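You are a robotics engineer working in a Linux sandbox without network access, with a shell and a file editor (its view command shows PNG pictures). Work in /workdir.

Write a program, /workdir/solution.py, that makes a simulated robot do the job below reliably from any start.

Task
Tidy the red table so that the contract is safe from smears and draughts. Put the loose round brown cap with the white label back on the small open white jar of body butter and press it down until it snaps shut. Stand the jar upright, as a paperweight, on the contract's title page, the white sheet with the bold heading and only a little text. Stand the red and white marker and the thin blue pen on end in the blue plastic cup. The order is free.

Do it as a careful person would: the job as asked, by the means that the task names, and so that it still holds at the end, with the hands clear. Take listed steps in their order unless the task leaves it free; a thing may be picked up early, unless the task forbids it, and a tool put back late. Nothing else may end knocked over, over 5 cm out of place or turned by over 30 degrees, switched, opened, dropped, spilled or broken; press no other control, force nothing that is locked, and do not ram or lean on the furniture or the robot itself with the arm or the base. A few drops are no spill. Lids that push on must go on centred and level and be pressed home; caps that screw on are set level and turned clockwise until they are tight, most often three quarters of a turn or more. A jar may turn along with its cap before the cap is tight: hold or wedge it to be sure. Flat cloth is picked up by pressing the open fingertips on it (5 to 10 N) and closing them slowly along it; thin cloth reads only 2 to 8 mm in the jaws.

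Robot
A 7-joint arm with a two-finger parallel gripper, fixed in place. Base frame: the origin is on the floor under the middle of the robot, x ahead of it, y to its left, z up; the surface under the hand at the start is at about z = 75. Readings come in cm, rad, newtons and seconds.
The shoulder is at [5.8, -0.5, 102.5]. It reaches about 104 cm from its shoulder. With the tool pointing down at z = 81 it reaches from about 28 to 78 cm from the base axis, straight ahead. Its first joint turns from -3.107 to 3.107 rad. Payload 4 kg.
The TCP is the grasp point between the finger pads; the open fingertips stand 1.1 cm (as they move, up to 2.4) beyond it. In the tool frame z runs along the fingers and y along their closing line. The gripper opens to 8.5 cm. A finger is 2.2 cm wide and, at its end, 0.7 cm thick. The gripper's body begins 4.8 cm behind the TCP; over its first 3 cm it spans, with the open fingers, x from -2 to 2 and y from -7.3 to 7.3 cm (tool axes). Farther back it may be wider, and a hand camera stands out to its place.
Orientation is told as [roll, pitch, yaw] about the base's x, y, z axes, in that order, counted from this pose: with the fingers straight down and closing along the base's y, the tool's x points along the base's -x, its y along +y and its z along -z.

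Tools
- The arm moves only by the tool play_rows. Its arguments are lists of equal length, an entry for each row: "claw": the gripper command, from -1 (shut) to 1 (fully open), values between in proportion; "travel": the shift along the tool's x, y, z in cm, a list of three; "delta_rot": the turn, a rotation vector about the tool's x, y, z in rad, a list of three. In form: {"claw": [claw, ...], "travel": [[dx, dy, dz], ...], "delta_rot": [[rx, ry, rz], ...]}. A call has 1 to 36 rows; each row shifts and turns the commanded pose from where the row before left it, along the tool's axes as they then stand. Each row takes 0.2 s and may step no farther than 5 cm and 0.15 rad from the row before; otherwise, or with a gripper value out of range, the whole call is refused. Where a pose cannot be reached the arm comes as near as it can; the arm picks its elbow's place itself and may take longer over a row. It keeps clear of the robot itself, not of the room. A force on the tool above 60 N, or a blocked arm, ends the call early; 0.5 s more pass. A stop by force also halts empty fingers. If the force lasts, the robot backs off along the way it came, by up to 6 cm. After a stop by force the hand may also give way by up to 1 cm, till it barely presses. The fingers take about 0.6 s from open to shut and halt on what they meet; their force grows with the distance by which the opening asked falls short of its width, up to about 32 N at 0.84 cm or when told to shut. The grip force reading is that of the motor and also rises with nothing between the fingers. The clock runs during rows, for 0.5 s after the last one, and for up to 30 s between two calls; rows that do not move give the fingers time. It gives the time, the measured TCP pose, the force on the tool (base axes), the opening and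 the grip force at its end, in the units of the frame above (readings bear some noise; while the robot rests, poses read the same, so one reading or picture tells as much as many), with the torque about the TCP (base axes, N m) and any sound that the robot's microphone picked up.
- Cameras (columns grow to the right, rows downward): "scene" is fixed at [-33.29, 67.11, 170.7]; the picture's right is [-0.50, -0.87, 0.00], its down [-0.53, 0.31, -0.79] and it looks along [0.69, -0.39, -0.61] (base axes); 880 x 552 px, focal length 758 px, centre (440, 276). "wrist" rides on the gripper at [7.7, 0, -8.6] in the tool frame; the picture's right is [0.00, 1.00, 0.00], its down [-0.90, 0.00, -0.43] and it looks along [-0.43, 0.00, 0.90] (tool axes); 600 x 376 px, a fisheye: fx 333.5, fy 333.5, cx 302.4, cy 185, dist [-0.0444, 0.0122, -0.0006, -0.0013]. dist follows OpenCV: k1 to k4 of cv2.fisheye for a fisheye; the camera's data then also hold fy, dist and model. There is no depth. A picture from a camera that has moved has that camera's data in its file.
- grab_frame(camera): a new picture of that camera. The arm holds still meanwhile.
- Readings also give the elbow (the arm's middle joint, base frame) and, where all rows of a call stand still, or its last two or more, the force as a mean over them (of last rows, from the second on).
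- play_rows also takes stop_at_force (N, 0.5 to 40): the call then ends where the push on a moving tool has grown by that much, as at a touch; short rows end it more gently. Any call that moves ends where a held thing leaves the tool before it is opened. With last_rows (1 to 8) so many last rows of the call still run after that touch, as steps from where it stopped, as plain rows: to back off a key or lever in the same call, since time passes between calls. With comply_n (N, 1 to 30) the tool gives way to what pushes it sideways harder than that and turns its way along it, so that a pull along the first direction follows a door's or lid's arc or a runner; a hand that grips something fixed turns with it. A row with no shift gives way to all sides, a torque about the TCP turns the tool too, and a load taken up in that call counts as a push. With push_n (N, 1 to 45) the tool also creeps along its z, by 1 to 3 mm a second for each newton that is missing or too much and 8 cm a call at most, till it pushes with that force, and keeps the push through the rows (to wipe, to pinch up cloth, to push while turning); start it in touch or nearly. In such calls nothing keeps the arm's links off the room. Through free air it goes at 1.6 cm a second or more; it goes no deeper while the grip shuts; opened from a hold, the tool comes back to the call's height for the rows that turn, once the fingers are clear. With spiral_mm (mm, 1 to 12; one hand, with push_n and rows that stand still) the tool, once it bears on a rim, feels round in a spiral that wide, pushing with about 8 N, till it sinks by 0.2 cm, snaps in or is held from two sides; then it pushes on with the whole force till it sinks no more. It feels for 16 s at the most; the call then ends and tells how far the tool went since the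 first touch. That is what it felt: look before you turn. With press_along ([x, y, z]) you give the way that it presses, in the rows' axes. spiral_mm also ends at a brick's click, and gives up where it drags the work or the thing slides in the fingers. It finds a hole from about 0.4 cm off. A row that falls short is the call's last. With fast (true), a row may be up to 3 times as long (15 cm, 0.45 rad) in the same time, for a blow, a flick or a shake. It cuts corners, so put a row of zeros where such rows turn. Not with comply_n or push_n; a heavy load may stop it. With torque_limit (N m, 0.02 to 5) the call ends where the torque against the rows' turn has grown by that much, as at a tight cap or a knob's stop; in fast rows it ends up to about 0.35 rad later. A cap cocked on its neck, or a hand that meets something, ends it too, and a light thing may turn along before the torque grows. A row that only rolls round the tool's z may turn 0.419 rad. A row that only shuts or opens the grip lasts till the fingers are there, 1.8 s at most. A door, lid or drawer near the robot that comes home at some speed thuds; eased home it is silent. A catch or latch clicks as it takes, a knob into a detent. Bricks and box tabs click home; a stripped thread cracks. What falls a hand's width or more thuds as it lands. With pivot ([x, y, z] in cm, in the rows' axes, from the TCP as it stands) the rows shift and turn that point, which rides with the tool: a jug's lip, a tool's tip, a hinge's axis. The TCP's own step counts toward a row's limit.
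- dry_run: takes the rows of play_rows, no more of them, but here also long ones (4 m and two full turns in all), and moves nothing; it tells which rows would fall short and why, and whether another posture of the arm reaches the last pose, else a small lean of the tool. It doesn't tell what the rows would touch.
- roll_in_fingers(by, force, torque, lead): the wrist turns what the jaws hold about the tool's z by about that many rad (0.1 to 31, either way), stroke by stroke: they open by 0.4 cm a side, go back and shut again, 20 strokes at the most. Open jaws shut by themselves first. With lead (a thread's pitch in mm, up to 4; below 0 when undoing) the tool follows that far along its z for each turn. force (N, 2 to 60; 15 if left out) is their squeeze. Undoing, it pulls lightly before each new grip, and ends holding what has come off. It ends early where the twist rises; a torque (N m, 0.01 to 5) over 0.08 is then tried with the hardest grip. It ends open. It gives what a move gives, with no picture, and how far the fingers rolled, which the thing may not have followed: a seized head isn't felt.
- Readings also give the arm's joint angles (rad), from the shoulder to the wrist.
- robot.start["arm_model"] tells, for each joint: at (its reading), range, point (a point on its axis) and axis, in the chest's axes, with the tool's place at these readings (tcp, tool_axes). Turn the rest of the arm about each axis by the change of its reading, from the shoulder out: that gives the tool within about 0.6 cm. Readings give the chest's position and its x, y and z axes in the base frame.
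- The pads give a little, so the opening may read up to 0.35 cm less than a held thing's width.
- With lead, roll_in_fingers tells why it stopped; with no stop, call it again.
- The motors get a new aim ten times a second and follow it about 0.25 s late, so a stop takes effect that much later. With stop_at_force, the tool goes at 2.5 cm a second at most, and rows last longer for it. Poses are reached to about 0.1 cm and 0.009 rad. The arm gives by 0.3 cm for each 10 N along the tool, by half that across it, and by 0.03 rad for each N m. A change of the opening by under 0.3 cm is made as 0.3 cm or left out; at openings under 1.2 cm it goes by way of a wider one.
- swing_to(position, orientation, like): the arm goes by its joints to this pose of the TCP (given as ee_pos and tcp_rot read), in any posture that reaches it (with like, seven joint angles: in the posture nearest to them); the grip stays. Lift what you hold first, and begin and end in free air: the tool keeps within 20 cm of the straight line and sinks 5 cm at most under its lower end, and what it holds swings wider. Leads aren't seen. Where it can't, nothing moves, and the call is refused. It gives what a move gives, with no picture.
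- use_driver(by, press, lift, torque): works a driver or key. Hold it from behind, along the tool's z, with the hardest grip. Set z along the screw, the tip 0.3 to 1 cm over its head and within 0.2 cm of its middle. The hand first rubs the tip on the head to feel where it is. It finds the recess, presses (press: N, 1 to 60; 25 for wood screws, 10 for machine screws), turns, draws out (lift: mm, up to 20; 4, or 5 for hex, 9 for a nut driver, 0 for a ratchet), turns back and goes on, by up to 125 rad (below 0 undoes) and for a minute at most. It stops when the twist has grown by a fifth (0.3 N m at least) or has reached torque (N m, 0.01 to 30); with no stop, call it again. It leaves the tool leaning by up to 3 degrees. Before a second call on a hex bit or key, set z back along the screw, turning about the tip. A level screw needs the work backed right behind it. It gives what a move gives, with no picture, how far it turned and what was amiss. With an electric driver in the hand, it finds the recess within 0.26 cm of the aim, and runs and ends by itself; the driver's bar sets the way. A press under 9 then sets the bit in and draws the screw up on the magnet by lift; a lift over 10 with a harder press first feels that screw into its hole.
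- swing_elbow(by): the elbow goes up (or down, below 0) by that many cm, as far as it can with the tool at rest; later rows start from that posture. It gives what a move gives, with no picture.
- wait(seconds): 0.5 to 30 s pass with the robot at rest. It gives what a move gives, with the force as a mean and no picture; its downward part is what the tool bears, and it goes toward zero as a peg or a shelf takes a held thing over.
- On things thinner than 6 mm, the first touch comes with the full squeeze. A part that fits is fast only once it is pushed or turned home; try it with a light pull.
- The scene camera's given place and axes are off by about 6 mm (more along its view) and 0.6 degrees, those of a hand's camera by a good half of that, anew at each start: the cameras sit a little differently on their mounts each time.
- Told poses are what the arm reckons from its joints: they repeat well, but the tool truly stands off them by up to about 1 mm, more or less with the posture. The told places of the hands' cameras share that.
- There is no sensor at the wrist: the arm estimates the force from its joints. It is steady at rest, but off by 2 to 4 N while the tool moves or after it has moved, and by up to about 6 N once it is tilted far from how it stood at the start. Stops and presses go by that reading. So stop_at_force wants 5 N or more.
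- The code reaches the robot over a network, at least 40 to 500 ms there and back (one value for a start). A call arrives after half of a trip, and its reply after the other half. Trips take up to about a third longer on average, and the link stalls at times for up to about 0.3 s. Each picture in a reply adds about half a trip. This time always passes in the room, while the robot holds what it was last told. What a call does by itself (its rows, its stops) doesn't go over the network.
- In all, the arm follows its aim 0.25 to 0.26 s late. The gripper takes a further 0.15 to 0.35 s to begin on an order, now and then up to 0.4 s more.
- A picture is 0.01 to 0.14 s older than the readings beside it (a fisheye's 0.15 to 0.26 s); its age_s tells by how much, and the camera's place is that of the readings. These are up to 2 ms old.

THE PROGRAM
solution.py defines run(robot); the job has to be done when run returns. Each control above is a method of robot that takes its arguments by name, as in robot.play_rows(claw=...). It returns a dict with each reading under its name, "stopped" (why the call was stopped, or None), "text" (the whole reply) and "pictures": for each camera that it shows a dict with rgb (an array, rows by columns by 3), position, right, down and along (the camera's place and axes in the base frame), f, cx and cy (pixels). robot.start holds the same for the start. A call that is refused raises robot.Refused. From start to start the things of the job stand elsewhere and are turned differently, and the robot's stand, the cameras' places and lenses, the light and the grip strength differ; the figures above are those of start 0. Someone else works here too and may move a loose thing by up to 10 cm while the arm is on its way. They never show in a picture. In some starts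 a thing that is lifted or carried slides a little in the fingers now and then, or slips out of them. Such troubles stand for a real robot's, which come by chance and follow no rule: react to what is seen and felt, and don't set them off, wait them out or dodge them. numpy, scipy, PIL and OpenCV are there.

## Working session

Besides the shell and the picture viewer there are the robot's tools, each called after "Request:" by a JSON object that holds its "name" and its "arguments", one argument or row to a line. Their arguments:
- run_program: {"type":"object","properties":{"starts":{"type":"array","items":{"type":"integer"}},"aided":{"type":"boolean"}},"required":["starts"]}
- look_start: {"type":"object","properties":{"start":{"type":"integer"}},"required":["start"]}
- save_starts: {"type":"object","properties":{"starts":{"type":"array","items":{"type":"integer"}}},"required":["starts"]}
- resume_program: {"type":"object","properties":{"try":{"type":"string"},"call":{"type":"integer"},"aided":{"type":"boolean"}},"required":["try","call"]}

Start 0 reads:
clock: 0.0
ee_pos: [49.21, -30.27, 98.64]
tcp_rot: [0.0, 0.0, 0.0]
wrist_force: [0.0, 0.0, 0.0]
moment: [0.0, 0.0, 0.0]
gripper_width: 8.53
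grasp_force: 0.0
joint angles: [-0.365, 0.581, 0.442, 1.292, -0.244, 1.321, -2.34]
elbow: [27.62, -8.89, 137.51]
chest position: [-0.0, -0.01, 102.49]
chest axes: [[1.0, 0.0, 0.0], [0.0, 1.0, 0.0], [0.0, 0.0, 1.0]]
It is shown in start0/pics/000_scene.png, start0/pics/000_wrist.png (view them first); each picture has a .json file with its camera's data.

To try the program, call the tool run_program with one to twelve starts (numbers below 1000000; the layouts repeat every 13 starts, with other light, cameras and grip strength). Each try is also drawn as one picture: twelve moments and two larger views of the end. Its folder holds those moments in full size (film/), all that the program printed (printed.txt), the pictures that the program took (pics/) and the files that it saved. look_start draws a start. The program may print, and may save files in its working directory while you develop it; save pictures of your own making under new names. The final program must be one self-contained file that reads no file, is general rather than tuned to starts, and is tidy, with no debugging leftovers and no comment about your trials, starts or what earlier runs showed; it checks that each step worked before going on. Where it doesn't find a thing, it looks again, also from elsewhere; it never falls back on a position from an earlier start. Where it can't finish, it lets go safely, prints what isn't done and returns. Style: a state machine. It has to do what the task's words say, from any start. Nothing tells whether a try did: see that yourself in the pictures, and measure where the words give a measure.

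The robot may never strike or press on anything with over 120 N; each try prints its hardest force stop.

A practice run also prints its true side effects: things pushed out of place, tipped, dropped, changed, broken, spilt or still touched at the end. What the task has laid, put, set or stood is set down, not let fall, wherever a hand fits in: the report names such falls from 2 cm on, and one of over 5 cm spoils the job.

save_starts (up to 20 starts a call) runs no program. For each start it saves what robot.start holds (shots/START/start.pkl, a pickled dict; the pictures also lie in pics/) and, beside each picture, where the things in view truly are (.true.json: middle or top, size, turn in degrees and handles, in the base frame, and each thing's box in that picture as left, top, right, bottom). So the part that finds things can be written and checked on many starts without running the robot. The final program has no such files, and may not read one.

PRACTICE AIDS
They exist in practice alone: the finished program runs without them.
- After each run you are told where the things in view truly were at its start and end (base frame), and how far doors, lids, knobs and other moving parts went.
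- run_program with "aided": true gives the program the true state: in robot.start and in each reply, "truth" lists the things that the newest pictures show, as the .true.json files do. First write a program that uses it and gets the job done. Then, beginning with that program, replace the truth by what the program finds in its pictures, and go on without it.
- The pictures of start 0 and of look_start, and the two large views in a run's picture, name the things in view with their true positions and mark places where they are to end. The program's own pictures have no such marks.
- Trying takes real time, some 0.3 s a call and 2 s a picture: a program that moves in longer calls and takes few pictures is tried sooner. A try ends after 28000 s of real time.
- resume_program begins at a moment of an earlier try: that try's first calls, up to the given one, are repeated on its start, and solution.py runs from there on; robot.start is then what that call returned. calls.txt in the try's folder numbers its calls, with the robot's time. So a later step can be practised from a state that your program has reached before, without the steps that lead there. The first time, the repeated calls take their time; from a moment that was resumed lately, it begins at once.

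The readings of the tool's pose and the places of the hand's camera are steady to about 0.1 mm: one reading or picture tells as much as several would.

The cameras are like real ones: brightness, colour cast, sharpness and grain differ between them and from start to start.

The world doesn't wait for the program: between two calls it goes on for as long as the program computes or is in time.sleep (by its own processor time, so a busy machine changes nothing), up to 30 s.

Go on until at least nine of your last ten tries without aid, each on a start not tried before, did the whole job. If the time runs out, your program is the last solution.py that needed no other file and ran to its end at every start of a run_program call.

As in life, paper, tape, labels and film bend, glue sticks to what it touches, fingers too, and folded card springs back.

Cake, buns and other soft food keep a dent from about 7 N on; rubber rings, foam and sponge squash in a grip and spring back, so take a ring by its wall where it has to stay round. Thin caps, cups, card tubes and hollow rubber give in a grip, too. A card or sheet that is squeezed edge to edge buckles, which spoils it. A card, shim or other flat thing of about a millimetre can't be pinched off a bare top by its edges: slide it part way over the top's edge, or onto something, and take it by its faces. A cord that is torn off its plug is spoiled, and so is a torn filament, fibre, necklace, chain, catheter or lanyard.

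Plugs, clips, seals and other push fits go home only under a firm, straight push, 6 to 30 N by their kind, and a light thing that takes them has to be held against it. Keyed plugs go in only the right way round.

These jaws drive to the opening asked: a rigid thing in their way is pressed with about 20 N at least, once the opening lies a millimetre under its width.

```bash
cd /workdir; ls -laR . | head -50; cat start0/pics/*.json; nproc; free -g; python3 -c "import cv2, scipy, numpy; print(cv2.__version__, scipy.__version__, numpy.__version__)"; pip list 2>/dev/null
```

```text
.:
total 16
drwxr-xr-x  4 agent agent 4096 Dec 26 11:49 .
drwxr-xr-x 22 root  root  4096 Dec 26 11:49 ..
drwxr-xr-x  2 agent agent 4096 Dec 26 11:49 pics
drwxr-xr-x  3 agent agent 4096 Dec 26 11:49 start0

./pics:
total 8
drwxr-xr-x 2 agent agent 4096 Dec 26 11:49 .
drwxr-xr-x 4 agent agent 4096 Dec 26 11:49 ..

./start0:
total 12
drwxr-xr-x 3 agent agent 4096 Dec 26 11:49 .
drwxr-xr-x 4 agent agent 4096 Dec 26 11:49 ..
drwxr-xr-x 2 agent agent 4096 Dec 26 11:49 pics

./start0/pics:
total 992
drwxr-xr-x 2 agent agent   4096 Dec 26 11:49 .
drwxr-xr-x 3 agent agent   4096 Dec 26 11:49 ..
-rw-r--r-- 1 agent agent    197 Jan  1  1970 000_scene.json
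-rw-r--r-- 1 agent agent 707726 Jan  1  1970 000_scene.png
-rw-r--r-- 1 agent agent    272 Jan  1  1970 000_wrist.json
-rw-r--r-- 1 agent agent 287829 Jan  1  1970 000_wrist.png
{"position": [-33.29, 67.11, 170.7], "right": [-0.4974, -0.8675, 0.0], "down": [-0.5321, 0.3051, -0.7898], "along": [0.6852, -0.3928, -0.6134], "f": 758.3, "cx": 440.0, "cy": 276.0, "age_s": 0.088}{"position": [41.56, -30.2, 107.27], "right": [0.001, 1.0, -0.0001], "down": [0.9025, -0.0009, 0.4306], "along": [0.4306, -0.0005, -0.9025], "f": 333.5, "cx": 302.4, "cy": 185.0, "fy": 333.5, "dist": [-0.0444, 0.0122, -0.0006, -0.0013], "model": "fisheye", "age_s": 0.181}2
               total        used        free      shared  buff/cache   available
Mem:               3           0           3           0           0           3
Swap:              0           0           0
4.12.0 1.16.1 2.3.5
```

View /workdir/start0/pics/000_scene.png

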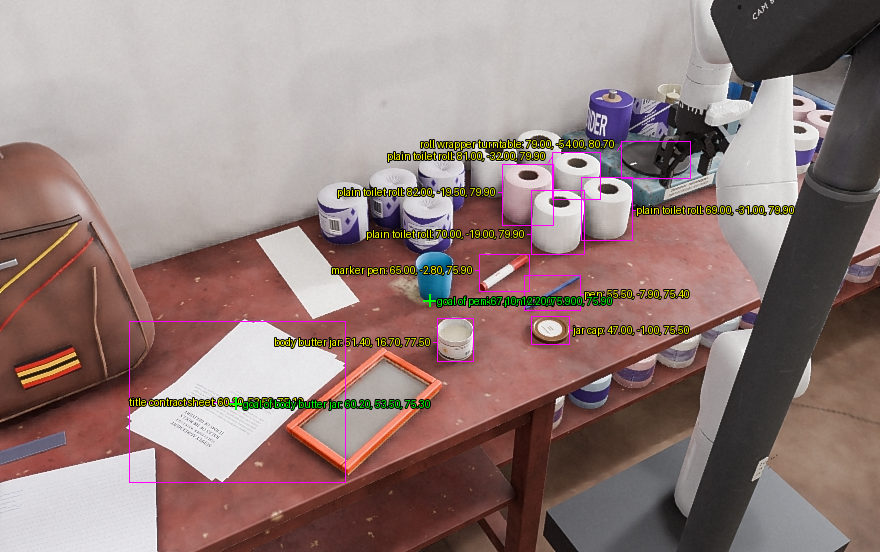

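View /workdir/start0/pics/000_wrist.png

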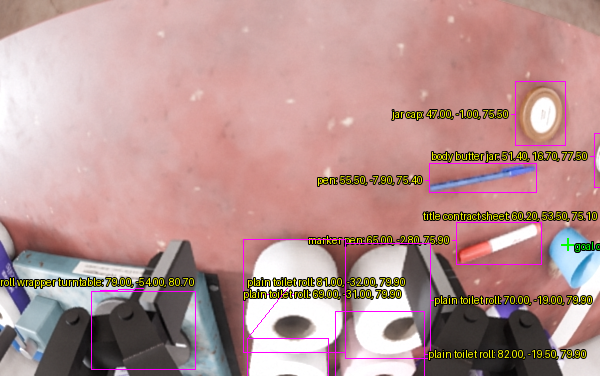

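Request:
{"name": "save_starts", "arguments": {
  "starts": [0,1,2,3,4,5,6,7,8,9,10,11,12,13,14,15,16,17,18,19]
}}

```text
shots/0: start.pkl, pics/000_scene.true.json, pics/000_wrist.true.json
shots/1: start.pkl, pics/000_scene.true.json, pics/000_wrist.true.json
shots/2: start.pkl, pics/000_scene.true.json, pics/000_wrist.true.json
shots/3: start.pkl, pics/000_scene.true.json, pics/000_wrist.true.json
shots/4: start.pkl, pics/000_scene.true.json, pics/000_wrist.true.json
shots/5: start.pkl, pics/000_scene.true.json, pics/000_wrist.true.json
shots/6: start.pkl, pics/000_scene.true.json, pics/000_wrist.true.json
shots/7: start.pkl, pics/000_scene.true.json, pics/000_wrist.true.json
shots/8: start.pkl, pics/000_scene.true.json, pics/000_wrist.true.json
shots/9: start.pkl, pics/000_scene.true.json, pics/000_wrist.true.json
shots/10: start.pkl, pics/000_scene.true.json, pics/000_wrist.true.json
shots/11: start.pkl, pics/000_scene.true.json, pics/000_wrist.true.json
shots/12: start.pkl, pics/000_scene.true.json, pics/000_wrist.true.json
shots/13: start.pkl, pics/000_scene.true.json, pics/000_wrist.true.json
shots/14: start.pkl, pics/000_scene.true.json, pics/000_wrist.true.json
shots/15: start.pkl, pics/000_scene.true.json, pics/000_wrist.true.json
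shots/16: start.pkl, pics/000_scene.true.json, pics/000_wrist.true.json
shots/17: start.pkl, pics/000_scene.true.json, pics/000_wrist.true.json
shots/18: start.pkl, pics/000_scene.true.json, pics/000_wrist.true.json
shots/19: start.pkl, pics/000_scene.true.json, pics/000_wrist.true.json
```

```bash
cd /workdir; ls -R shots/0; cat shots/0/pics/000_scene.true.json; echo; cat shots/0/pics/000_wrist.true.json; python3 -c "
import pickle
d=pickle.load(open('shots/0/start.pkl','rb'))
for k,v in d.items():
    if k=='pictures':
        for c,p in v.items():
            print(c,{a:(b if a!='rgb' else b.shape) for a,b in p.items()})
    else: print(k,v)
"
```

```text
shots/0:
pics
start.pkl

shots/0/pics:
000_scene.json
000_scene.png
000_scene.true.json
000_wrist.json
000_wrist.png
000_wrist.true.json
{"time_s": 0.0, "things": [{"name": "body butter jar", "centre": [51.4, 16.7, 77.5], "size": [6.4, 6.4, 4.9], "yaw": 169.0, "tilt": 0, "foot_top_z": [75.0, 79.9], "box": [437, 318, 473, 361]}, {"name": "title contract sheet", "centre": [60.2, 53.5, 75.1], "corners": [[62.5, 71.5, 75.1], [44.0, 61.7, 75.0], [57.9, 35.5, 75.1], [76.4, 45.3, 75.1]], "top_z": 75.3, "own_corners": [[57.9, 35.5, 75.1], [76.4, 45.3, 75.1], [62.5, 71.5, 75.1], [44.0, 61.7, 75.0]], "lies_open": 1.0, "box": [129, 321, 345, 482]}, {"name": "marker pen", "centre": [65.0, -2.8, 75.9], "size": [13.5, 2.0, 1.8], "yaw": -74.0, "tilt": 0, "foot_top_z": [75.0, 76.8], "box": [479, 254, 529, 291]}, {"name": "cup blue", "top": [67.1, 12.2, 75.9], "size": [4.2, 4.2], "yaw": -47.0}, {"name": "pen", "centre": [55.5, -7.9, 75.4], "size": [15.5, 1.2, 1.0], "yaw": 101.0, "tilt": 23, "foot_top_z": [74.7, 76.1], "box": [524, 275, 580, 310]}, {"name": "plain toilet roll", "centre": [69.0, -31.0, 79.9], "size": [10.4, 10.4, 9.8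], "yaw": 0.0, "tilt": 0, "foot_top_z": [75.0, 84.8], "box": [581, 177, 632, 240]}, {"name": "plain toilet roll", "centre": [70.0, -19.0, 79.9], "size": [10.4, 10.4, 9.8], "yaw": -150.0, "tilt": 0, "foot_top_z": [75.0, 84.8], "box": [531, 190, 584, 254]}, {"name": "plain toilet roll", "centre": [81.0, -32.0, 79.9], "size": [10.4, 10.4, 9.8], "yaw": 70.0, "tilt": 0, "foot_top_z": [75.0, 84.8], "box": [552, 152, 600, 199]}, {"name": "jar cap", "centre": [47.0, -1.0, 75.5], "size": [7.2, 7.2, 1.0], "yaw": 0.0, "tilt": 0, "foot_top_z": [75.0, 75.9], "box": [531, 316, 569, 344]}, {"name": "plain toilet roll", "centre": [82.0, -19.5, 79.9], "size": [10.4, 10.4, 9.8], "yaw": -80.0, "tilt": 0, "foot_top_z": [75.0, 84.8], "box": [502, 164, 553, 225]}, {"name": "roll wrapper turntable", "centre": [79.0, -54.0, 80.7], "moves": "turns", "axis": [0.0, 0.0, 1.0], "pivot": [79.0, -54.0, 80.0], "now": 0.0, "shut_open": [0.0, 360.0], "box": [621, 141, 690, 178]}]}
{"time_s": 0.0, "things": [{"name": "body butter jar", "centre": [51.4, 16.7, 77.5], "size": [6.4, 6.4, 4.9], "yaw": 169.0, "tilt": 0, "foot_top_z": [75.0, 79.9], "box": [594, 133, 638, 187]}, {"name": "title contract sheet", "centre": [60.2, 53.5, 75.1], "corners": [[62.5, 71.5, 75.1], [44.0, 61.7, 75.0], [57.9, 35.5, 75.1], [76.4, 45.3, 75.1]], "top_z": 75.3, "own_corners": [[57.9, 35.5, 75.1], [76.4, 45.3, 75.1], [62.5, 71.5, 75.1], [44.0, 61.7, 75.0]], "lies_open": 1.0, "box": [630, 168, 665, 262]}, {"name": "marker pen", "centre": [65.0, -2.8, 75.9], "size": [13.5, 2.0, 1.8], "yaw": -74.0, "tilt": 0, "foot_top_z": [75.0, 76.8], "box": [456, 222, 541, 264]}, {"name": "cup blue", "top": [67.1, 12.2, 75.9], "size": [4.2, 4.2], "yaw": -47.0}, {"name": "pen", "centre": [55.5, -7.9, 75.4], "size": [15.5, 1.2, 1.0], "yaw": 101.0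, "tilt": 23, "foot_top_z": [74.7, 76.1], "box": [429, 163, 536, 192]}, {"name": "plain toilet roll", "centre": [69.0, -31.0, 79.9], "size": [10.4, 10.4, 9.8], "yaw": 0.0, "tilt": 0, "foot_top_z": [75.0, 84.8], "box": [243, 239, 345, 352]}, {"name": "plain toilet roll", "centre": [70.0, -19.0, 79.9], "size": [10.4, 10.4, 9.8], "yaw": -150.0, "tilt": 0, "foot_top_z": [75.0, 84.8], "box": [345, 243, 430, 358]}, {"name": "plain toilet roll", "centre": [81.0, -32.0, 79.9], "size": [10.4, 10.4, 9.8], "yaw": 70.0, "tilt": 0, "foot_top_z": [75.0, 84.8], "box": [247, 338, 328, 386]}, {"name": "jar cap", "centre": [47.0, -1.0, 75.5], "size": [7.2, 7.2, 1.0], "yaw": 0.0, "tilt": 0, "foot_top_z": [75.0, 75.9], "box": [515, 81, 565, 145]}, {"name": "plain toilet roll", "centre": [82.0, -19.5, 79.9], "size": [10.4, 10.4, 9.8], "yaw": -80.0, "tilt": 0, "foot_top_z": [75.0, 84.8], "box": [335, 311, 424, 398]}, {"name": "roll wrapper turntable", "centre": [79.0, -54.0, 80.7], "moves": "turns", "axis": [0.0, 0.0, 1.0], "pivot": [79.0, -54.0, 80.0], "now": 0.0, "shut_open": [0.0, 360.0], "box": [91, 291, 195, 369]}]}stopped None
text clock: 0.0
ee_pos: [49.21, -30.27, 98.64]
tcp_rot: [0.0, 0.0, 0.0]
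wrist_force: [0.0, 0.0, 0.0]
moment: [0.0, 0.0, 0.0]
gripper_width: 8.53
grasp_force: 0.0
joint angles: [-0.365, 0.581, 0.442, 1.292, -0.244, 1.321, -2.34]
elbow: [27.62, -8.89, 137.51]
chest position: [-0.0, -0.01, 102.49]
chest axes: [[1.0, 0.0, 0.0], [0.0, 1.0, 0.0], [0.0, 0.0, 1.0]]
clock 0.0
ee_pos [49.21, -30.27, 98.64]
tcp_rot [0.0, 0.0, 0.0]
wrist_force [0.0, 0.0, 0.0]
moment [0.0, 0.0, 0.0]
gripper_width 8.53
grasp_force 0.0
joint angles [-0.365, 0.581, 0.442, 1.292, -0.244, 1.321, -2.34]
elbow [27.62, -8.89, 137.51]
chest position [-0.0, -0.01, 102.49]
chest axes [[1.0, 0.0, 0.0], [0.0, 1.0, 0.0], [0.0, 0.0, 1.0]]
scene {'position': array([-33.29,  67.11, 170.7 ]), 'right': array([-0.4974, -0.8675,  0.    ]), 'down': array([-0.5321,  0.3051, -0.7898]), 'along': array([ 0.6852, -0.3928, -0.6134]), 'f': 758.3, 'cx': 440.0, 'cy': 276.0, 'age_s': 0.088, 'rgb': (552, 880, 3)}
wrist {'position': array([ 41.56, -30.2 , 107.27]), 'right': array([ 1.e-03,  1.e+00, -1.e-04]), 'down': array([ 9.025e-01, -9.000e-04,  4.306e-01]), 'along': array([ 4.306e-01, -5.000e-04, -9.025e-01]), 'f': 333.5, 'cx': 302.4, 'cy': 185.0, 'fy': 333.5, 'dist': array([-0.0444,  0.0122, -0.0006, -0.0013]), 'model': 'fisheye', 'age_s': 0.181, 'rgb': (376, 600, 3)}
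arm_model {'at': [-0.36442, 0.58102, 0.44087, 1.29137, -0.24417, 1.32191, -2.34014], 'range': [[-3.05433, 3.05433], [-2.19911, 2.19911], [-3.05433, 3.05433], [0.03491, 2.53073], [-3.05433, 3.05433], [-2.04204, 2.04204], [-3.05433, 3.05433]], 'point': [[6.0, 0.0, -12.84], [5.81, -0.5, 0.0], [16.37, -5.21, 17.59], [27.57, -8.87, 35.02], [42.04, -22.92, 29.74], [49.2, -30.29, 27.12], [49.21, -30.27, 10.38]], 'axis': [[0.0, 0.0, 1.0], [0.3564, 0.9343, 0.0], [-0.5128, 0.1956, -0.836], [0.6556, 0.7179, -0.2342], [-0.6742, 0.6962, 0.2466], [0.7184, 0.6957, 0.0001], [0.0001, -0.0002, 1.0]], 'slides': [False, False, False, False, False, False, False], 'tcp': [49.21, -30.27, -3.83], 'tool_axes': [[-1.0, 0.0, 0.0001], [0.0, 1.0, 0.0002], [-0.0001, 0.0002, -1.0]]}
```

```bash
cd /workdir; python3 -c "
import pickle, json, numpy as np
from PIL import Image
for s in range(20):
    d=pickle.load(open(f'shots/{s}/start.pkl','rb'))
    t=json.load(open(f'shots/{s}/pics/000_scene.true.json'))['things']
    print('==',s,d['ee_pos'],d['tcp_rot'],d['chest position'],d['joint angles'],d['pictures']['scene']['position'],d['pictures']['scene']['f'],d['pictures']['wrist']['f'], d['pictures']['wrist']['position'])
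    for x in t:
        if 'toilet' in x['name'] or 'turnt' in x['name']: continue
        print('   ',x['name'],x.get('centre',x.get('top')),x.get('size'),x.get('yaw'),x.get('tilt'),x.get('foot_top_z'), x.get('corners',''))
ims=[pickle.load(open(f'shots/{s}/start.pkl','rb'))['pictures']['scene']['rgb'] for s in range(20)]
for k in range(5):
    a=ims[4*k:4*k+4]
    Image.fromarray(np.vstack([np.hstack(a[:2]),np.hstack(a[2:])])).save(f'/tmp/m{k}.png')
"
```

```text
== 0 [49.21, -30.27, 98.64] [0.0, 0.0, 0.0] [-0.0, -0.01, 102.49] [-0.365, 0.581, 0.442, 1.292, -0.244, 1.321, -2.34] [-33.29  67.11 170.7 ] 758.3 333.5 [ 41.56 -30.2  107.27]
    body butter jar [51.4, 16.7, 77.5] [6.4, 6.4, 4.9] 169.0 0 [75.0, 79.9] 
    title contract sheet [60.2, 53.5, 75.1] None None None None [[62.5, 71.5, 75.1], [44.0, 61.7, 75.0], [57.9, 35.5, 75.1], [76.4, 45.3, 75.1]]
    marker pen [65.0, -2.8, 75.9] [13.5, 2.0, 1.8] -74.0 0 [75.0, 76.8] 
    cup blue [67.1, 12.2, 75.9] [4.2, 4.2] -47.0 None None 
    pen [55.5, -7.9, 75.4] [15.5, 1.2, 1.0] 101.0 23 [74.7, 76.1] 
    jar cap [47.0, -1.0, 75.5] [7.2, 7.2, 1.0] 0.0 0 [75.0, 75.9] 
== 1 [44.49, 11.61, 107.22] [0.0, 0.0, 0.0] [0.0, 0.01, 102.47] [-0.476, 0.424, -1.15, 1.497, 0.387, 1.47, 2.463] [ 72.08 -33.51 158.64] 591.6 333.5 [ 36.75  11.63 115.83]
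    body butter jar [70.0, 19.7, 77.5] [6.4, 6.4, 4.9] -165.0 0 [75.0, 79.9] 
    title contract sheet [65.2, 53.5, 75.1] None None None None [[67.5, 71.5, 75.1], [49.0, 61.7, 75.0], [62.9, 35.5, 75.1], [81.4, 45.3, 75.1]]
    marker pen [72.4, -2.0, 75.9] [13.5, 2.0, 1.8] 81.0 0 [75.0, 76.8] 
    cup blue [61.7, -0.7, 75.9] [4.2, 4.2] 6.0 None None 
    pen [58.8, -12.8, 75.4] [15.5, 1.2, 1.0] 14.0 23 [74.7, 76.1] 
    jar cap [52.0, -1.0, 75.5] [7.2, 7.2, 1.0] 0.0 0 [75.0, 75.9] 
    plastic cup [61.7, -0.7, 78.8] [7.2, 7.0, 7.5] 6.0 0 [75.0, 82.5] 
    mirror [50.8, 36.8, 76.1] [13.6, 23.0, 2.2] 22.0 0 [75.0, 77.2] 
== 2 [47.4, 26.57, 105.73] [0.0, 0.0, 0.0] [0.02, 0.0, 102.48] [0.384, 0.463, -0.309, 1.243, 0.138, 1.456, 2.464] [ 80.11  56.58 167.98] 482.2 333.5 [ 39.66  26.57 114.35]
    body butter jar [58.8, 6.7, 77.5] [6.4, 6.4, 4.9] -154.0 0 [75.0, 79.9] 
    title contract sheet [65.2, 48.5, 75.1] None None None None [[67.5, 66.5, 75.1], [49.0, 56.7, 75.0], [62.9, 30.5, 75.1], [81.4, 40.3, 75.1]]
    marker pen [75.6, -6.0, 75.9] [13.5, 2.0, 1.8] -99.0 0 [75.0, 76.8] 
    cup blue [82.1, 17.4, 75.9] [4.2, 4.2] -6.0 None None 
    pen [56.0, -41.5, 75.4] [15.5, 1.2, 1.0] 37.0 23 [74.7, 76.1] 
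    mirror [50.8, 31.8, 76.1] [13.6, 23.0, 2.2] 22.0 0 [75.0, 77.2] 
    middle contract sheet [65.6, 48.7, 75.1] None None None None [[69.2, 66.5, 75.0], [50.0, 58.0, 75.0], [62.0, 30.9, 75.1], [81.2, 39.4, 75.1]]
    last contract sheet [66.2, 49.0, 75.0] None None None None [[66.9, 67.2, 75.0], [49.3, 55.7, 75.0], [65.5, 30.8, 75.0], [83.1, 42.3, 75.0]]
    jar cap [52.0, -6.0, 75.5] [7.2, 7.2, 1.0] 0.0 0 [75.0, 75.9] 
== 3 [48.2, -15.43, 108.29] [0.0, 0.0, 0.0] [-0.0, -0.02, 102.49] [-0.021, 0.344, 0.494, 1.351, -0.162, 1.487, -2.637] [ 69.4   65.27 160.49] 479.8 333.5 [ 40.6  -15.42 116.91]
    body butter jar [40.0, 11.9, 77.5] [6.4, 6.4, 4.9] 136.0 0 [75.0, 79.9] 
    title contract sheet [60.2, 48.5, 75.1] None None None None [[62.5, 66.5, 75.1], [44.0, 56.7, 75.0], [57.9, 30.5, 75.1], [76.4, 40.3, 75.1]]
    marker pen [61.3, -6.5, 75.9] [13.5, 2.0, 1.8] 1.0 0 [75.0, 76.8] 
    pen [53.5, -40.1, 75.4] [15.5, 1.2, 1.0] -9.0 23 [74.7, 76.1] 
    jar cap [47.0, -6.0, 75.5] [7.2, 7.2, 1.0] 0.0 0 [75.0, 75.9] 
    plastic cup [61.9, 3.3, 78.8] [7.2, 7.0, 7.5] -150.0 0 [75.0, 82.5] 
== 4 [51.19, -18.13, 98.7] [0.0, 0.0, 0.0] [-0.01, -0.01, 102.49] [0.042, 0.522, 0.689, 1.456, -0.337, 1.285, -2.464] [ 70.14  92.87 141.37] 546.7 333.5 [ 43.57 -18.09 107.3 ]
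    body butter jar [66.6, 22.7, 77.5] [6.4, 6.4, 4.9] 86.0 0 [75.0, 79.9] 
    title contract sheet [60.2, 58.5, 75.1] None None None None [[62.5, 76.5, 75.1], [44.0, 66.7, 75.0], [57.9, 40.5, 75.1], [76.4, 50.3, 75.1]]
    marker pen [68.3, 10.0, 75.9] [13.5, 2.0, 1.8] -76.0 0 [75.0, 76.8] 
    cup blue [57.5, 8.6, 75.9] [4.2, 4.2] -72.0 None None 
    pen [41.2, -17.2, 75.4] [15.5, 1.2, 1.0] -68.0 23 [74.7, 76.1] 
    jar cap [47.0, 4.0, 75.5] [7.2, 7.2, 1.0] 0.0 0 [75.0, 75.9] 
    plastic cup [57.5, 8.6, 78.8] [7.2, 7.0, 7.5] -72.0 0 [75.0, 82.5] 
== 5 [54.19, -4.36, 98.16] [0.0, -0.002, 0.0] [0.01, -0.0, 102.5] [0.386, 0.538, 0.773, 1.482, -0.382, 1.278, -2.712] [ 32.38  69.36 163.95] 492.5 333.5 [ 46.46  -4.31 106.77]
    body butter jar [59.5, -1.0, 77.5] [6.4, 6.4, 4.9] 111.0 0 [75.0, 79.9] 
    title contract sheet [55.2, 53.5, 75.1] None None None None [[57.5, 71.5, 75.1], [39.0, 61.7, 75.0], [52.9, 35.5, 75.1], [71.4, 45.3, 75.1]]
    marker pen [74.7, -7.6, 75.9] [13.5, 2.0, 1.8] 4.0 0 [75.0, 76.8] 
    cup blue [60.8, 20.0, 75.9] [4.2, 4.2] 75.0 None None 
    pen [44.7, -37.0, 75.4] [15.5, 1.2, 1.0] -84.0 23 [74.7, 76.1] 
    jar cap [42.0, -1.0, 75.5] [7.2, 7.2, 1.0] 0.0 0 [75.0, 75.9] 
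    plastic cup [60.8, 20.0, 78.8] [7.2, 7.0, 7.5] 75.0 0 [75.0, 82.5] 
== 6 [42.25, 9.66, 108.5] [0.0, 0.0, 0.0] [0.01, -0.02, 102.49] [-0.654, 0.422, -1.346, 1.538, 0.412, 1.51, 2.443] [ 14.68  67.31 157.45] 572.0 333.5 [ 34.62   9.65 117.1 ]
    body butter jar [52.4, -5.1, 77.5] [6.4, 6.4, 4.9] 14.0 0 [75.0, 79.9] 
    title contract sheet [55.2, 53.5, 75.1] None None None None [[57.5, 71.5, 75.1], [39.0, 61.7, 75.0], [52.9, 35.5, 75.1], [71.4, 45.3, 75.1]]
    marker pen [58.4, 5.1, 75.9] [13.5, 2.0, 1.8] -145.0 0 [75.0, 76.8] 
    cup blue [71.1, 25.7, 75.9] [4.2, 4.2] 27.0 None None 
    pen [50.4, -35.5, 75.4] [15.5, 1.2, 1.0] -44.0 23 [74.7, 76.1] 
    jar cap [42.0, -1.0, 75.5] [7.2, 7.2, 1.0] 0.0 0 [75.0, 75.9] 
    mirror [40.8, 36.8, 76.1] [13.6, 23.0, 2.2] 22.0 0 [75.0, 77.2] 
    plastic cup [71.1, 25.7, 78.8] [7.2, 7.0, 7.5] 27.0 1 [75.0, 82.6] 
== 7 [49.93, 14.04, 105.28] [0.0, 0.0, 0.002] [0.01, 0.01, 102.48] [-0.178, 0.478, -0.794, 1.356, 0.337, 1.443, 2.543] [ 27.86 -47.05 171.31] 503.7 333.5 [ 42.32  14.03 113.93]
    body butter jar [49.9, 6.2, 77.5] [6.4, 6.4, 4.9] -132.0 0 [75.0, 79.9] 
    title contract sheet [55.2, 48.5, 75.1] None None None None [[57.5, 66.5, 75.1], [39.0, 56.7, 75.0], [52.9, 30.5, 75.1], [71.4, 40.3, 75.1]]
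    marker pen [62.9, -6.8, 75.9] [13.5, 2.0, 1.8] 54.0 0 [75.0, 76.8] 
    cup blue [76.3, 19.2, 75.9] [4.2, 4.2] -49.0 None None 
    pen [34.9, -28.7, 75.4] [15.5, 1.2, 1.0] 18.0 23 [74.6, 76.1] 
    mirror [40.8, 31.8, 76.1] [13.6, 23.0, 2.2] 22.0 0 [75.0, 77.2] 
    jar cap [42.0, -6.0, 75.5] [7.2, 7.2, 1.0] 0.0 0 [75.0, 75.9] 
    plastic cup [76.3, 19.2, 78.8] [7.2, 7.0, 7.5] -49.0 0 [75.0, 82.6] 
== 8 [45.48, -3.5, 107.38] [0.002, 0.002, 0.004] [0.0, 0.0, 102.49] [2.115, -0.733, 1.403, 1.56, 0.724, 1.689, 2.482] [ 62.3   71.52 164.73] 464.0 333.5 [ 37.79  -3.46 116.01]
    body butter jar [56.7, 17.9, 77.5] [6.4, 6.4, 4.9] -70.0 0 [75.0, 79.9] 
    title contract sheet [60.2, 53.5, 75.1] None None None None [[62.5, 71.5, 75.1], [44.0, 61.7, 75.0], [57.9, 35.5, 75.1], [76.4, 45.3, 75.1]]
    marker pen [62.4, 4.9, 75.9] [13.5, 2.0, 1.8] -18.0 0 [75.0, 76.8] 
    cup blue [69.8, 30.9, 75.9] [4.2, 4.2] 99.0 None None 
    pen [47.8, -38.3, 75.4] [15.5, 1.2, 1.0] -41.0 23 [74.7, 76.1] 
    jar cap [47.0, -1.0, 75.5] [7.2, 7.2, 1.0] 0.0 0 [75.0, 75.9] 
== 9 [50.91, -19.12, 101.61] [0.0, -0.002, 0.0] [-0.0, -0.0, 102.47] [-0.002, 0.494, 0.658, 1.389, -0.302, 1.358, -2.477] [ 83.93  58.24 166.1 ] 547.7 333.5 [ 43.14 -19.07 110.23]
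    body butter jar [49.1, 13.5, 77.5] [6.4, 6.4, 4.9] -35.0 0 [75.0, 79.9] 
    title contract sheet [60.2, 53.5, 75.1] None None None None [[62.5, 71.5, 75.1], [44.0, 61.7, 75.0], [57.9, 35.5, 75.1], [76.4, 45.3, 75.1]]
    marker pen [70.5, -1.3, 75.9] [13.5, 2.0, 1.8] -110.0 0 [75.0, 76.8] 
    cup blue [67.7, 15.5, 75.9] [4.2, 4.2] -12.0 None None 
    pen [60.0, -37.8, 75.4] [15.5, 1.2, 1.0] -102.0 23 [74.7, 76.1] 
    jar cap [47.0, -1.0, 75.5] [7.2, 7.2, 1.0] 0.0 0 [75.0, 75.9] 
== 10 [26.78, 37.39, 105.16] [0.0, 0.0, 0.0] [-0.01, -0.0, 102.49] [1.056, 0.29, -0.007, 1.494, 0.002, 1.356, 2.079] [ 84.79  62.45 162.11] 510.9 333.5 [ 19.16  37.4  113.78]
    body butter jar [34.8, 22.4, 77.5] [6.4, 6.4, 4.9] -60.0 0 [75.0, 79.9] 
    title contract sheet [55.2, 58.5, 75.1] None None None None [[57.5, 76.5, 75.1], [39.0, 66.7, 75.0], [52.9, 40.5, 75.1], [71.4, 50.3, 75.1]]
    marker pen [61.5, 10.3, 75.9] [13.5, 2.0, 1.8] 167.0 0 [75.0, 76.8] 
    pen [45.8, -31.5, 75.4] [15.5, 1.2, 1.0] -113.0 23 [74.7, 76.1] 
    mirror [40.8, 41.8, 76.1] [13.6, 23.0, 2.2] 22.0 0 [75.0, 77.2] 
    plastic cup [55.8, 19.5, 78.8] [7.2, 7.0, 7.5] 155.0 0 [75.0, 82.5] 
== 11 [45.87, -3.46, 104.21] [0.002, 0.003, -0.002] [0.02, 0.02, 102.49] [2.164, -0.885, 1.311, 1.628, 0.857, 1.735, 2.335] [ 14.27  63.42 159.44] 659.3 333.5 [ 38.25  -3.45 112.86]
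    body butter jar [68.9, 14.6, 77.5] [6.4, 6.4, 4.9] -45.0 0 [75.0, 79.9] 
    title contract sheet [65.2, 53.5, 75.1] None None None None [[67.5, 71.5, 75.1], [49.0, 61.7, 75.0], [62.9, 35.5, 75.1], [81.4, 45.3, 75.1]]
    marker pen [80.3, -8.3, 75.9] [13.5, 2.0, 1.8] 7.0 0 [75.0, 76.8] 
    cup blue [85.5, 24.3, 75.9] [4.2, 4.2] -130.0 None None 
    pen [51.3, -32.7, 75.4] [15.5, 1.2, 1.0] -83.0 23 [74.7, 76.1] 
    jar cap [52.0, -1.0, 75.5] [7.2, 7.2, 1.0] 0.0 0 [75.0, 75.9] 
== 12 [46.66, 27.9, 101.12] [0.002, 0.0, -0.002] [-0.02, 0.01, 102.49] [0.447, 0.482, -0.246, 1.358, 0.117, 1.316, 2.445] [ 86.16  43.9  163.18] 566.3 333.5 [ 38.93  27.86 109.73]
    body butter jar [32.0, 3.0, 77.5] [6.4, 6.4, 4.9] -6.0 0 [75.0, 79.9] 
    title contract sheet [55.2, 53.5, 75.1] None None None None [[57.5, 71.5, 75.1], [39.0, 61.7, 75.0], [52.9, 35.5, 75.1], [71.4, 45.3, 75.1]]
    marker pen [60.2, 0.4, 75.9] [13.5, 2.0, 1.8] 97.0 0 [75.0, 76.8] 
    cup blue [58.2, 26.4, 75.9] [4.2, 4.2] 129.0 None None 
    pen [35.7, -19.3, 75.4] [15.5, 1.2, 1.0] -90.0 23 [74.7, 76.1] 
    plastic cup [58.2, 26.4, 78.8] [7.2, 7.0, 7.5] 129.0 0 [75.0, 82.5] 
    mirror [40.8, 36.8, 76.1] [13.6, 23.0, 2.2] 22.0 0 [75.0, 77.2] 
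    middle contract sheet [55.6, 53.7, 75.1] None None None None [[59.2, 71.5, 75.0], [40.0, 63.0, 75.0], [52.0, 35.9, 75.1], [71.2, 44.4, 75.1]]
    last contract sheet [56.2, 54.0, 75.0] None None None None [[56.9, 72.2, 75.0], [39.3, 60.7, 75.0], [55.5, 35.8, 75.0], [73.1, 47.3, 75.0]]
    jar cap [42.0, -1.0, 75.5] [7.2, 7.2, 1.0] 0.0 0 [75.0, 75.9] 
    tissue strip [82.0, 31.5, 75.0] None None None None [[96.8, 36.9, 75.0], [66.8, 35.9, 75.0], [67.2, 26.1, 75.0], [97.2, 27.1, 75.0]]
== 13 [51.33, -17.87, 99.63] [0.0, 0.0, 0.0] [0.0, -0.01, 102.48] [0.063, 0.518, 0.717, 1.436, -0.344, 1.312, -2.464] [  8.35  63.38 152.77] 758.3 333.5 [ 43.68 -17.81 108.25]
    body butter jar [51.4, 16.7, 77.5] [6.4, 6.4, 4.9] 169.0 0 [75.0, 79.9] 
    title contract sheet [60.2, 53.5, 75.1] None None None None [[62.5, 71.5, 75.1], [44.0, 61.7, 75.0], [57.9, 35.5, 75.1], [76.4, 45.3, 75.1]]
    marker pen [65.0, -2.8, 75.9] [13.5, 2.0, 1.8] -74.0 0 [75.0, 76.8] 
    cup blue [67.1, 12.2, 75.9] [4.2, 4.2] -47.0 None None 
    pen [55.5, -7.9, 75.4] [15.5, 1.2, 1.0] 101.0 23 [74.7, 76.1] 
    jar cap [47.0, -1.0, 75.5] [7.2, 7.2, 1.0] 0.0 0 [75.0, 75.9] 
    plastic cup [67.1, 12.2, 78.8] [7.2, 7.0, 7.5] -47.0 0 [75.0, 82.5] 
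== 14 [49.82, -17.27, 97.59] [0.0, -0.002, 0.002] [-0.0, 0.0, 102.46] [0.091, 0.504, 0.731, 1.538, -0.349, 1.234, -2.443] [ 45.36  69.33 160.61] 551.9 333.5 [ 42.2  -17.33 106.2 ]
    body butter jar [70.0, 19.7, 77.5] [6.4, 6.4, 4.9] -165.0 0 [75.0, 79.9] 
    title contract sheet [65.2, 53.5, 75.1] None None None None [[67.5, 71.5, 75.1], [49.0, 61.7, 75.0], [62.9, 35.5, 75.1], [81.4, 45.3, 75.1]]
    marker pen [72.4, -2.0, 75.9] [13.5, 2.0, 1.8] 81.0 0 [75.0, 76.8] 
    cup blue [61.7, -0.7, 75.9] [4.2, 4.2] 6.0 None None 
    pen [58.8, -12.8, 75.4] [15.5, 1.2, 1.0] 14.0 23 [74.7, 76.1] 
    jar cap [52.0, -1.0, 75.5] [7.2, 7.2, 1.0] 0.0 0 [75.0, 75.9] 
    plastic cup [61.7, -0.7, 78.8] [7.2, 7.0, 7.5] 6.0 0 [75.0, 82.5] 
== 15 [44.88, 30.67, 103.33] [0.0, 0.0, 0.0] [0.01, -0.01, 102.48] [0.602, 0.463, -0.105, 1.299, 0.049, 1.381, 2.436] [ 18.56 -95.39 172.9 ] 690.3 333.5 [ 37.08  30.62 111.93]
    body butter jar [58.8, 6.7, 77.5] [6.4, 6.4, 4.9] -154.0 0 [75.0, 79.9] 
    title contract sheet [65.2, 48.5, 75.1] None None None None [[67.5, 66.5, 75.1], [49.0, 56.7, 75.0], [62.9, 30.5, 75.1], [81.4, 40.3, 75.1]]
    marker pen [75.6, -6.0, 75.9] [13.5, 2.0, 1.8] -99.0 0 [75.0, 76.8] 
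    cup blue [82.1, 17.4, 75.9] [4.2, 4.2] -6.0 None None 
    pen [56.0, -41.5, 75.4] [15.5, 1.2, 1.0] 37.0 23 [74.7, 76.1] 
    mirror [50.8, 31.8, 76.1] [13.6, 23.0, 2.2] 22.0 0 [75.0, 77.2] 
    middle contract sheet [65.6, 48.7, 75.1] None None None None [[69.2, 66.5, 75.0], [50.0, 58.0, 75.0], [62.0, 30.9, 75.1], [81.2, 39.4, 75.1]]
    last contract sheet [66.2, 49.0, 75.0] None None None None [[66.9, 67.2, 75.0], [49.3, 55.7, 75.0], [65.5, 30.8, 75.0], [83.1, 42.3, 75.0]]
== 16 [40.5, 32.72, 98.56] [0.0, 0.0, 0.0] [0.01, 0.01, 102.49] [0.656, 0.452, -0.154, 1.478, 0.072, 1.216, 2.321] [ 66.52  63.   163.57] 472.6 333.5 [ 32.8   32.62 107.17]
    body butter jar [40.0, 11.9, 77.5] [6.4, 6.4, 4.9] 136.0 0 [75.0, 79.9] 
    title contract sheet [60.2, 48.5, 75.1] None None None None [[62.5, 66.5, 75.1], [44.0, 56.7, 75.0], [57.9, 30.5, 75.1], [76.4, 40.3, 75.1]]
    marker pen [61.3, -6.5, 75.9] [13.5, 2.0, 1.8] 1.0 0 [75.0, 76.8] 
    cup blue [61.9, 3.3, 75.9] [4.2, 4.2] -150.0 None None 
    pen [53.5, -40.1, 75.4] [15.5, 1.2, 1.0] -9.0 23 [74.7, 76.1] 
    mirror [45.8, 31.8, 76.1] [13.6, 23.0, 2.2] 22.0 0 [75.0, 77.2] 
    middle contract sheet [60.6, 48.7, 75.1] None None None None [[64.2, 66.5, 75.0], [45.0, 58.0, 75.0], [57.0, 30.9, 75.1], [76.2, 39.4, 75.1]]
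    last contract sheet [61.2, 49.0, 75.0] None None None None [[61.9, 67.2, 75.0], [44.3, 55.7, 75.0], [60.5, 30.8, 75.0], [78.1, 42.3, 75.0]]
    plastic cup [61.9, 3.3, 78.8] [7.2, 7.0, 7.5] -150.0 0 [75.0, 82.5] 
== 17 [48.48, -24.2, 102.33] [-0.002, -0.002, 0.0] [0.01, -0.01, 102.5] [-0.127, 0.489, 0.641, 1.368, -0.29, 1.377, -2.374] [ 68.28 -59.18 142.13] 661.1 333.5 [ 40.8  -24.11 110.95]
    body butter jar [66.6, 22.7, 77.5] [6.4, 6.4, 4.9] 86.0 0 [75.0, 79.9] 
    title contract sheet [60.2, 58.5, 75.1] None None None None [[62.5, 76.5, 75.1], [44.0, 66.7, 75.0], [57.9, 40.5, 75.1], [76.4, 50.3, 75.1]]
    marker pen [68.3, 10.0, 75.9] [13.5, 2.0, 1.8] -76.0 0 [75.0, 76.8] 
    cup blue [57.5, 8.6, 75.9] [4.2, 4.2] -72.0 None None 
    pen [41.2, -17.2, 75.4] [15.5, 1.2, 1.0] -68.0 23 [74.7, 76.1] 
    jar cap [47.0, 4.0, 75.5] [7.2, 7.2, 1.0] 0.0 0 [75.0, 75.9] 
    plastic cup [57.5, 8.6, 78.8] [7.2, 7.0, 7.5] -72.0 0 [75.0, 82.5] 
== 18 [45.61, -29.55, 105.29] [-0.002, -0.002, 0.001] [-0.01, 0.01, 102.49] [-0.386, 0.461, 0.429, 1.267, -0.187, 1.452, -2.344] [ 65.41  60.01 172.12] 464.4 333.5 [ 38.   -29.49 113.9 ]
    body butter jar [59.5, -1.0, 77.5] [6.4, 6.4, 4.9] 111.0 0 [75.0, 79.9] 
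    title contract sheet [55.2, 53.5, 75.1] None None None None [[57.5, 71.5, 75.1], [39.0, 61.7, 75.0], [52.9, 35.5, 75.1], [71.4, 45.3, 75.1]]
    marker pen [74.7, -7.6, 75.9] [13.5, 2.0, 1.8] 4.0 0 [75.0, 76.8] 
    cup blue [60.8, 20.0, 75.9] [4.2, 4.2] 75.0 None None 
    pen [44.7, -37.0, 75.4] [15.5, 1.2, 1.0] -84.0 23 [74.7, 76.1] 
    jar cap [42.0, -1.0, 75.5] [7.2, 7.2, 1.0] 0.0 0 [75.0, 75.9] 
== 19 [45.28, -18.38, 107.06] [0.0, 0.0, 0.0] [0.01, -0.02, 102.48] [0.07, 0.337, 0.735, 1.445, -0.225, 1.445, -2.477] [ 22.79  83.44 142.4 ] 605.0 333.5 [ 37.58 -18.47 115.68]
    body butter jar [52.4, -5.1, 77.5] [6.4, 6.4, 4.9] 14.0 0 [75.0, 79.9] 
    title contract sheet [55.2, 53.5, 75.1] None None None None [[57.5, 71.5, 75.1], [39.0, 61.7, 75.0], [52.9, 35.5, 75.1], [71.4, 45.3, 75.1]]
    marker pen [58.4, 5.1, 75.9] [13.5, 2.0, 1.8] -145.0 0 [75.0, 76.8] 
    cup blue [71.1, 25.7, 75.9] [4.2, 4.2] 27.0 None None 
    pen [50.4, -35.5, 75.4] [15.5, 1.2, 1.0] -44.0 23 [74.7, 76.1] 
    jar cap [42.0, -1.0, 75.5] [7.2, 7.2, 1.0] 0.0 0 [75.0, 75.9] 
```

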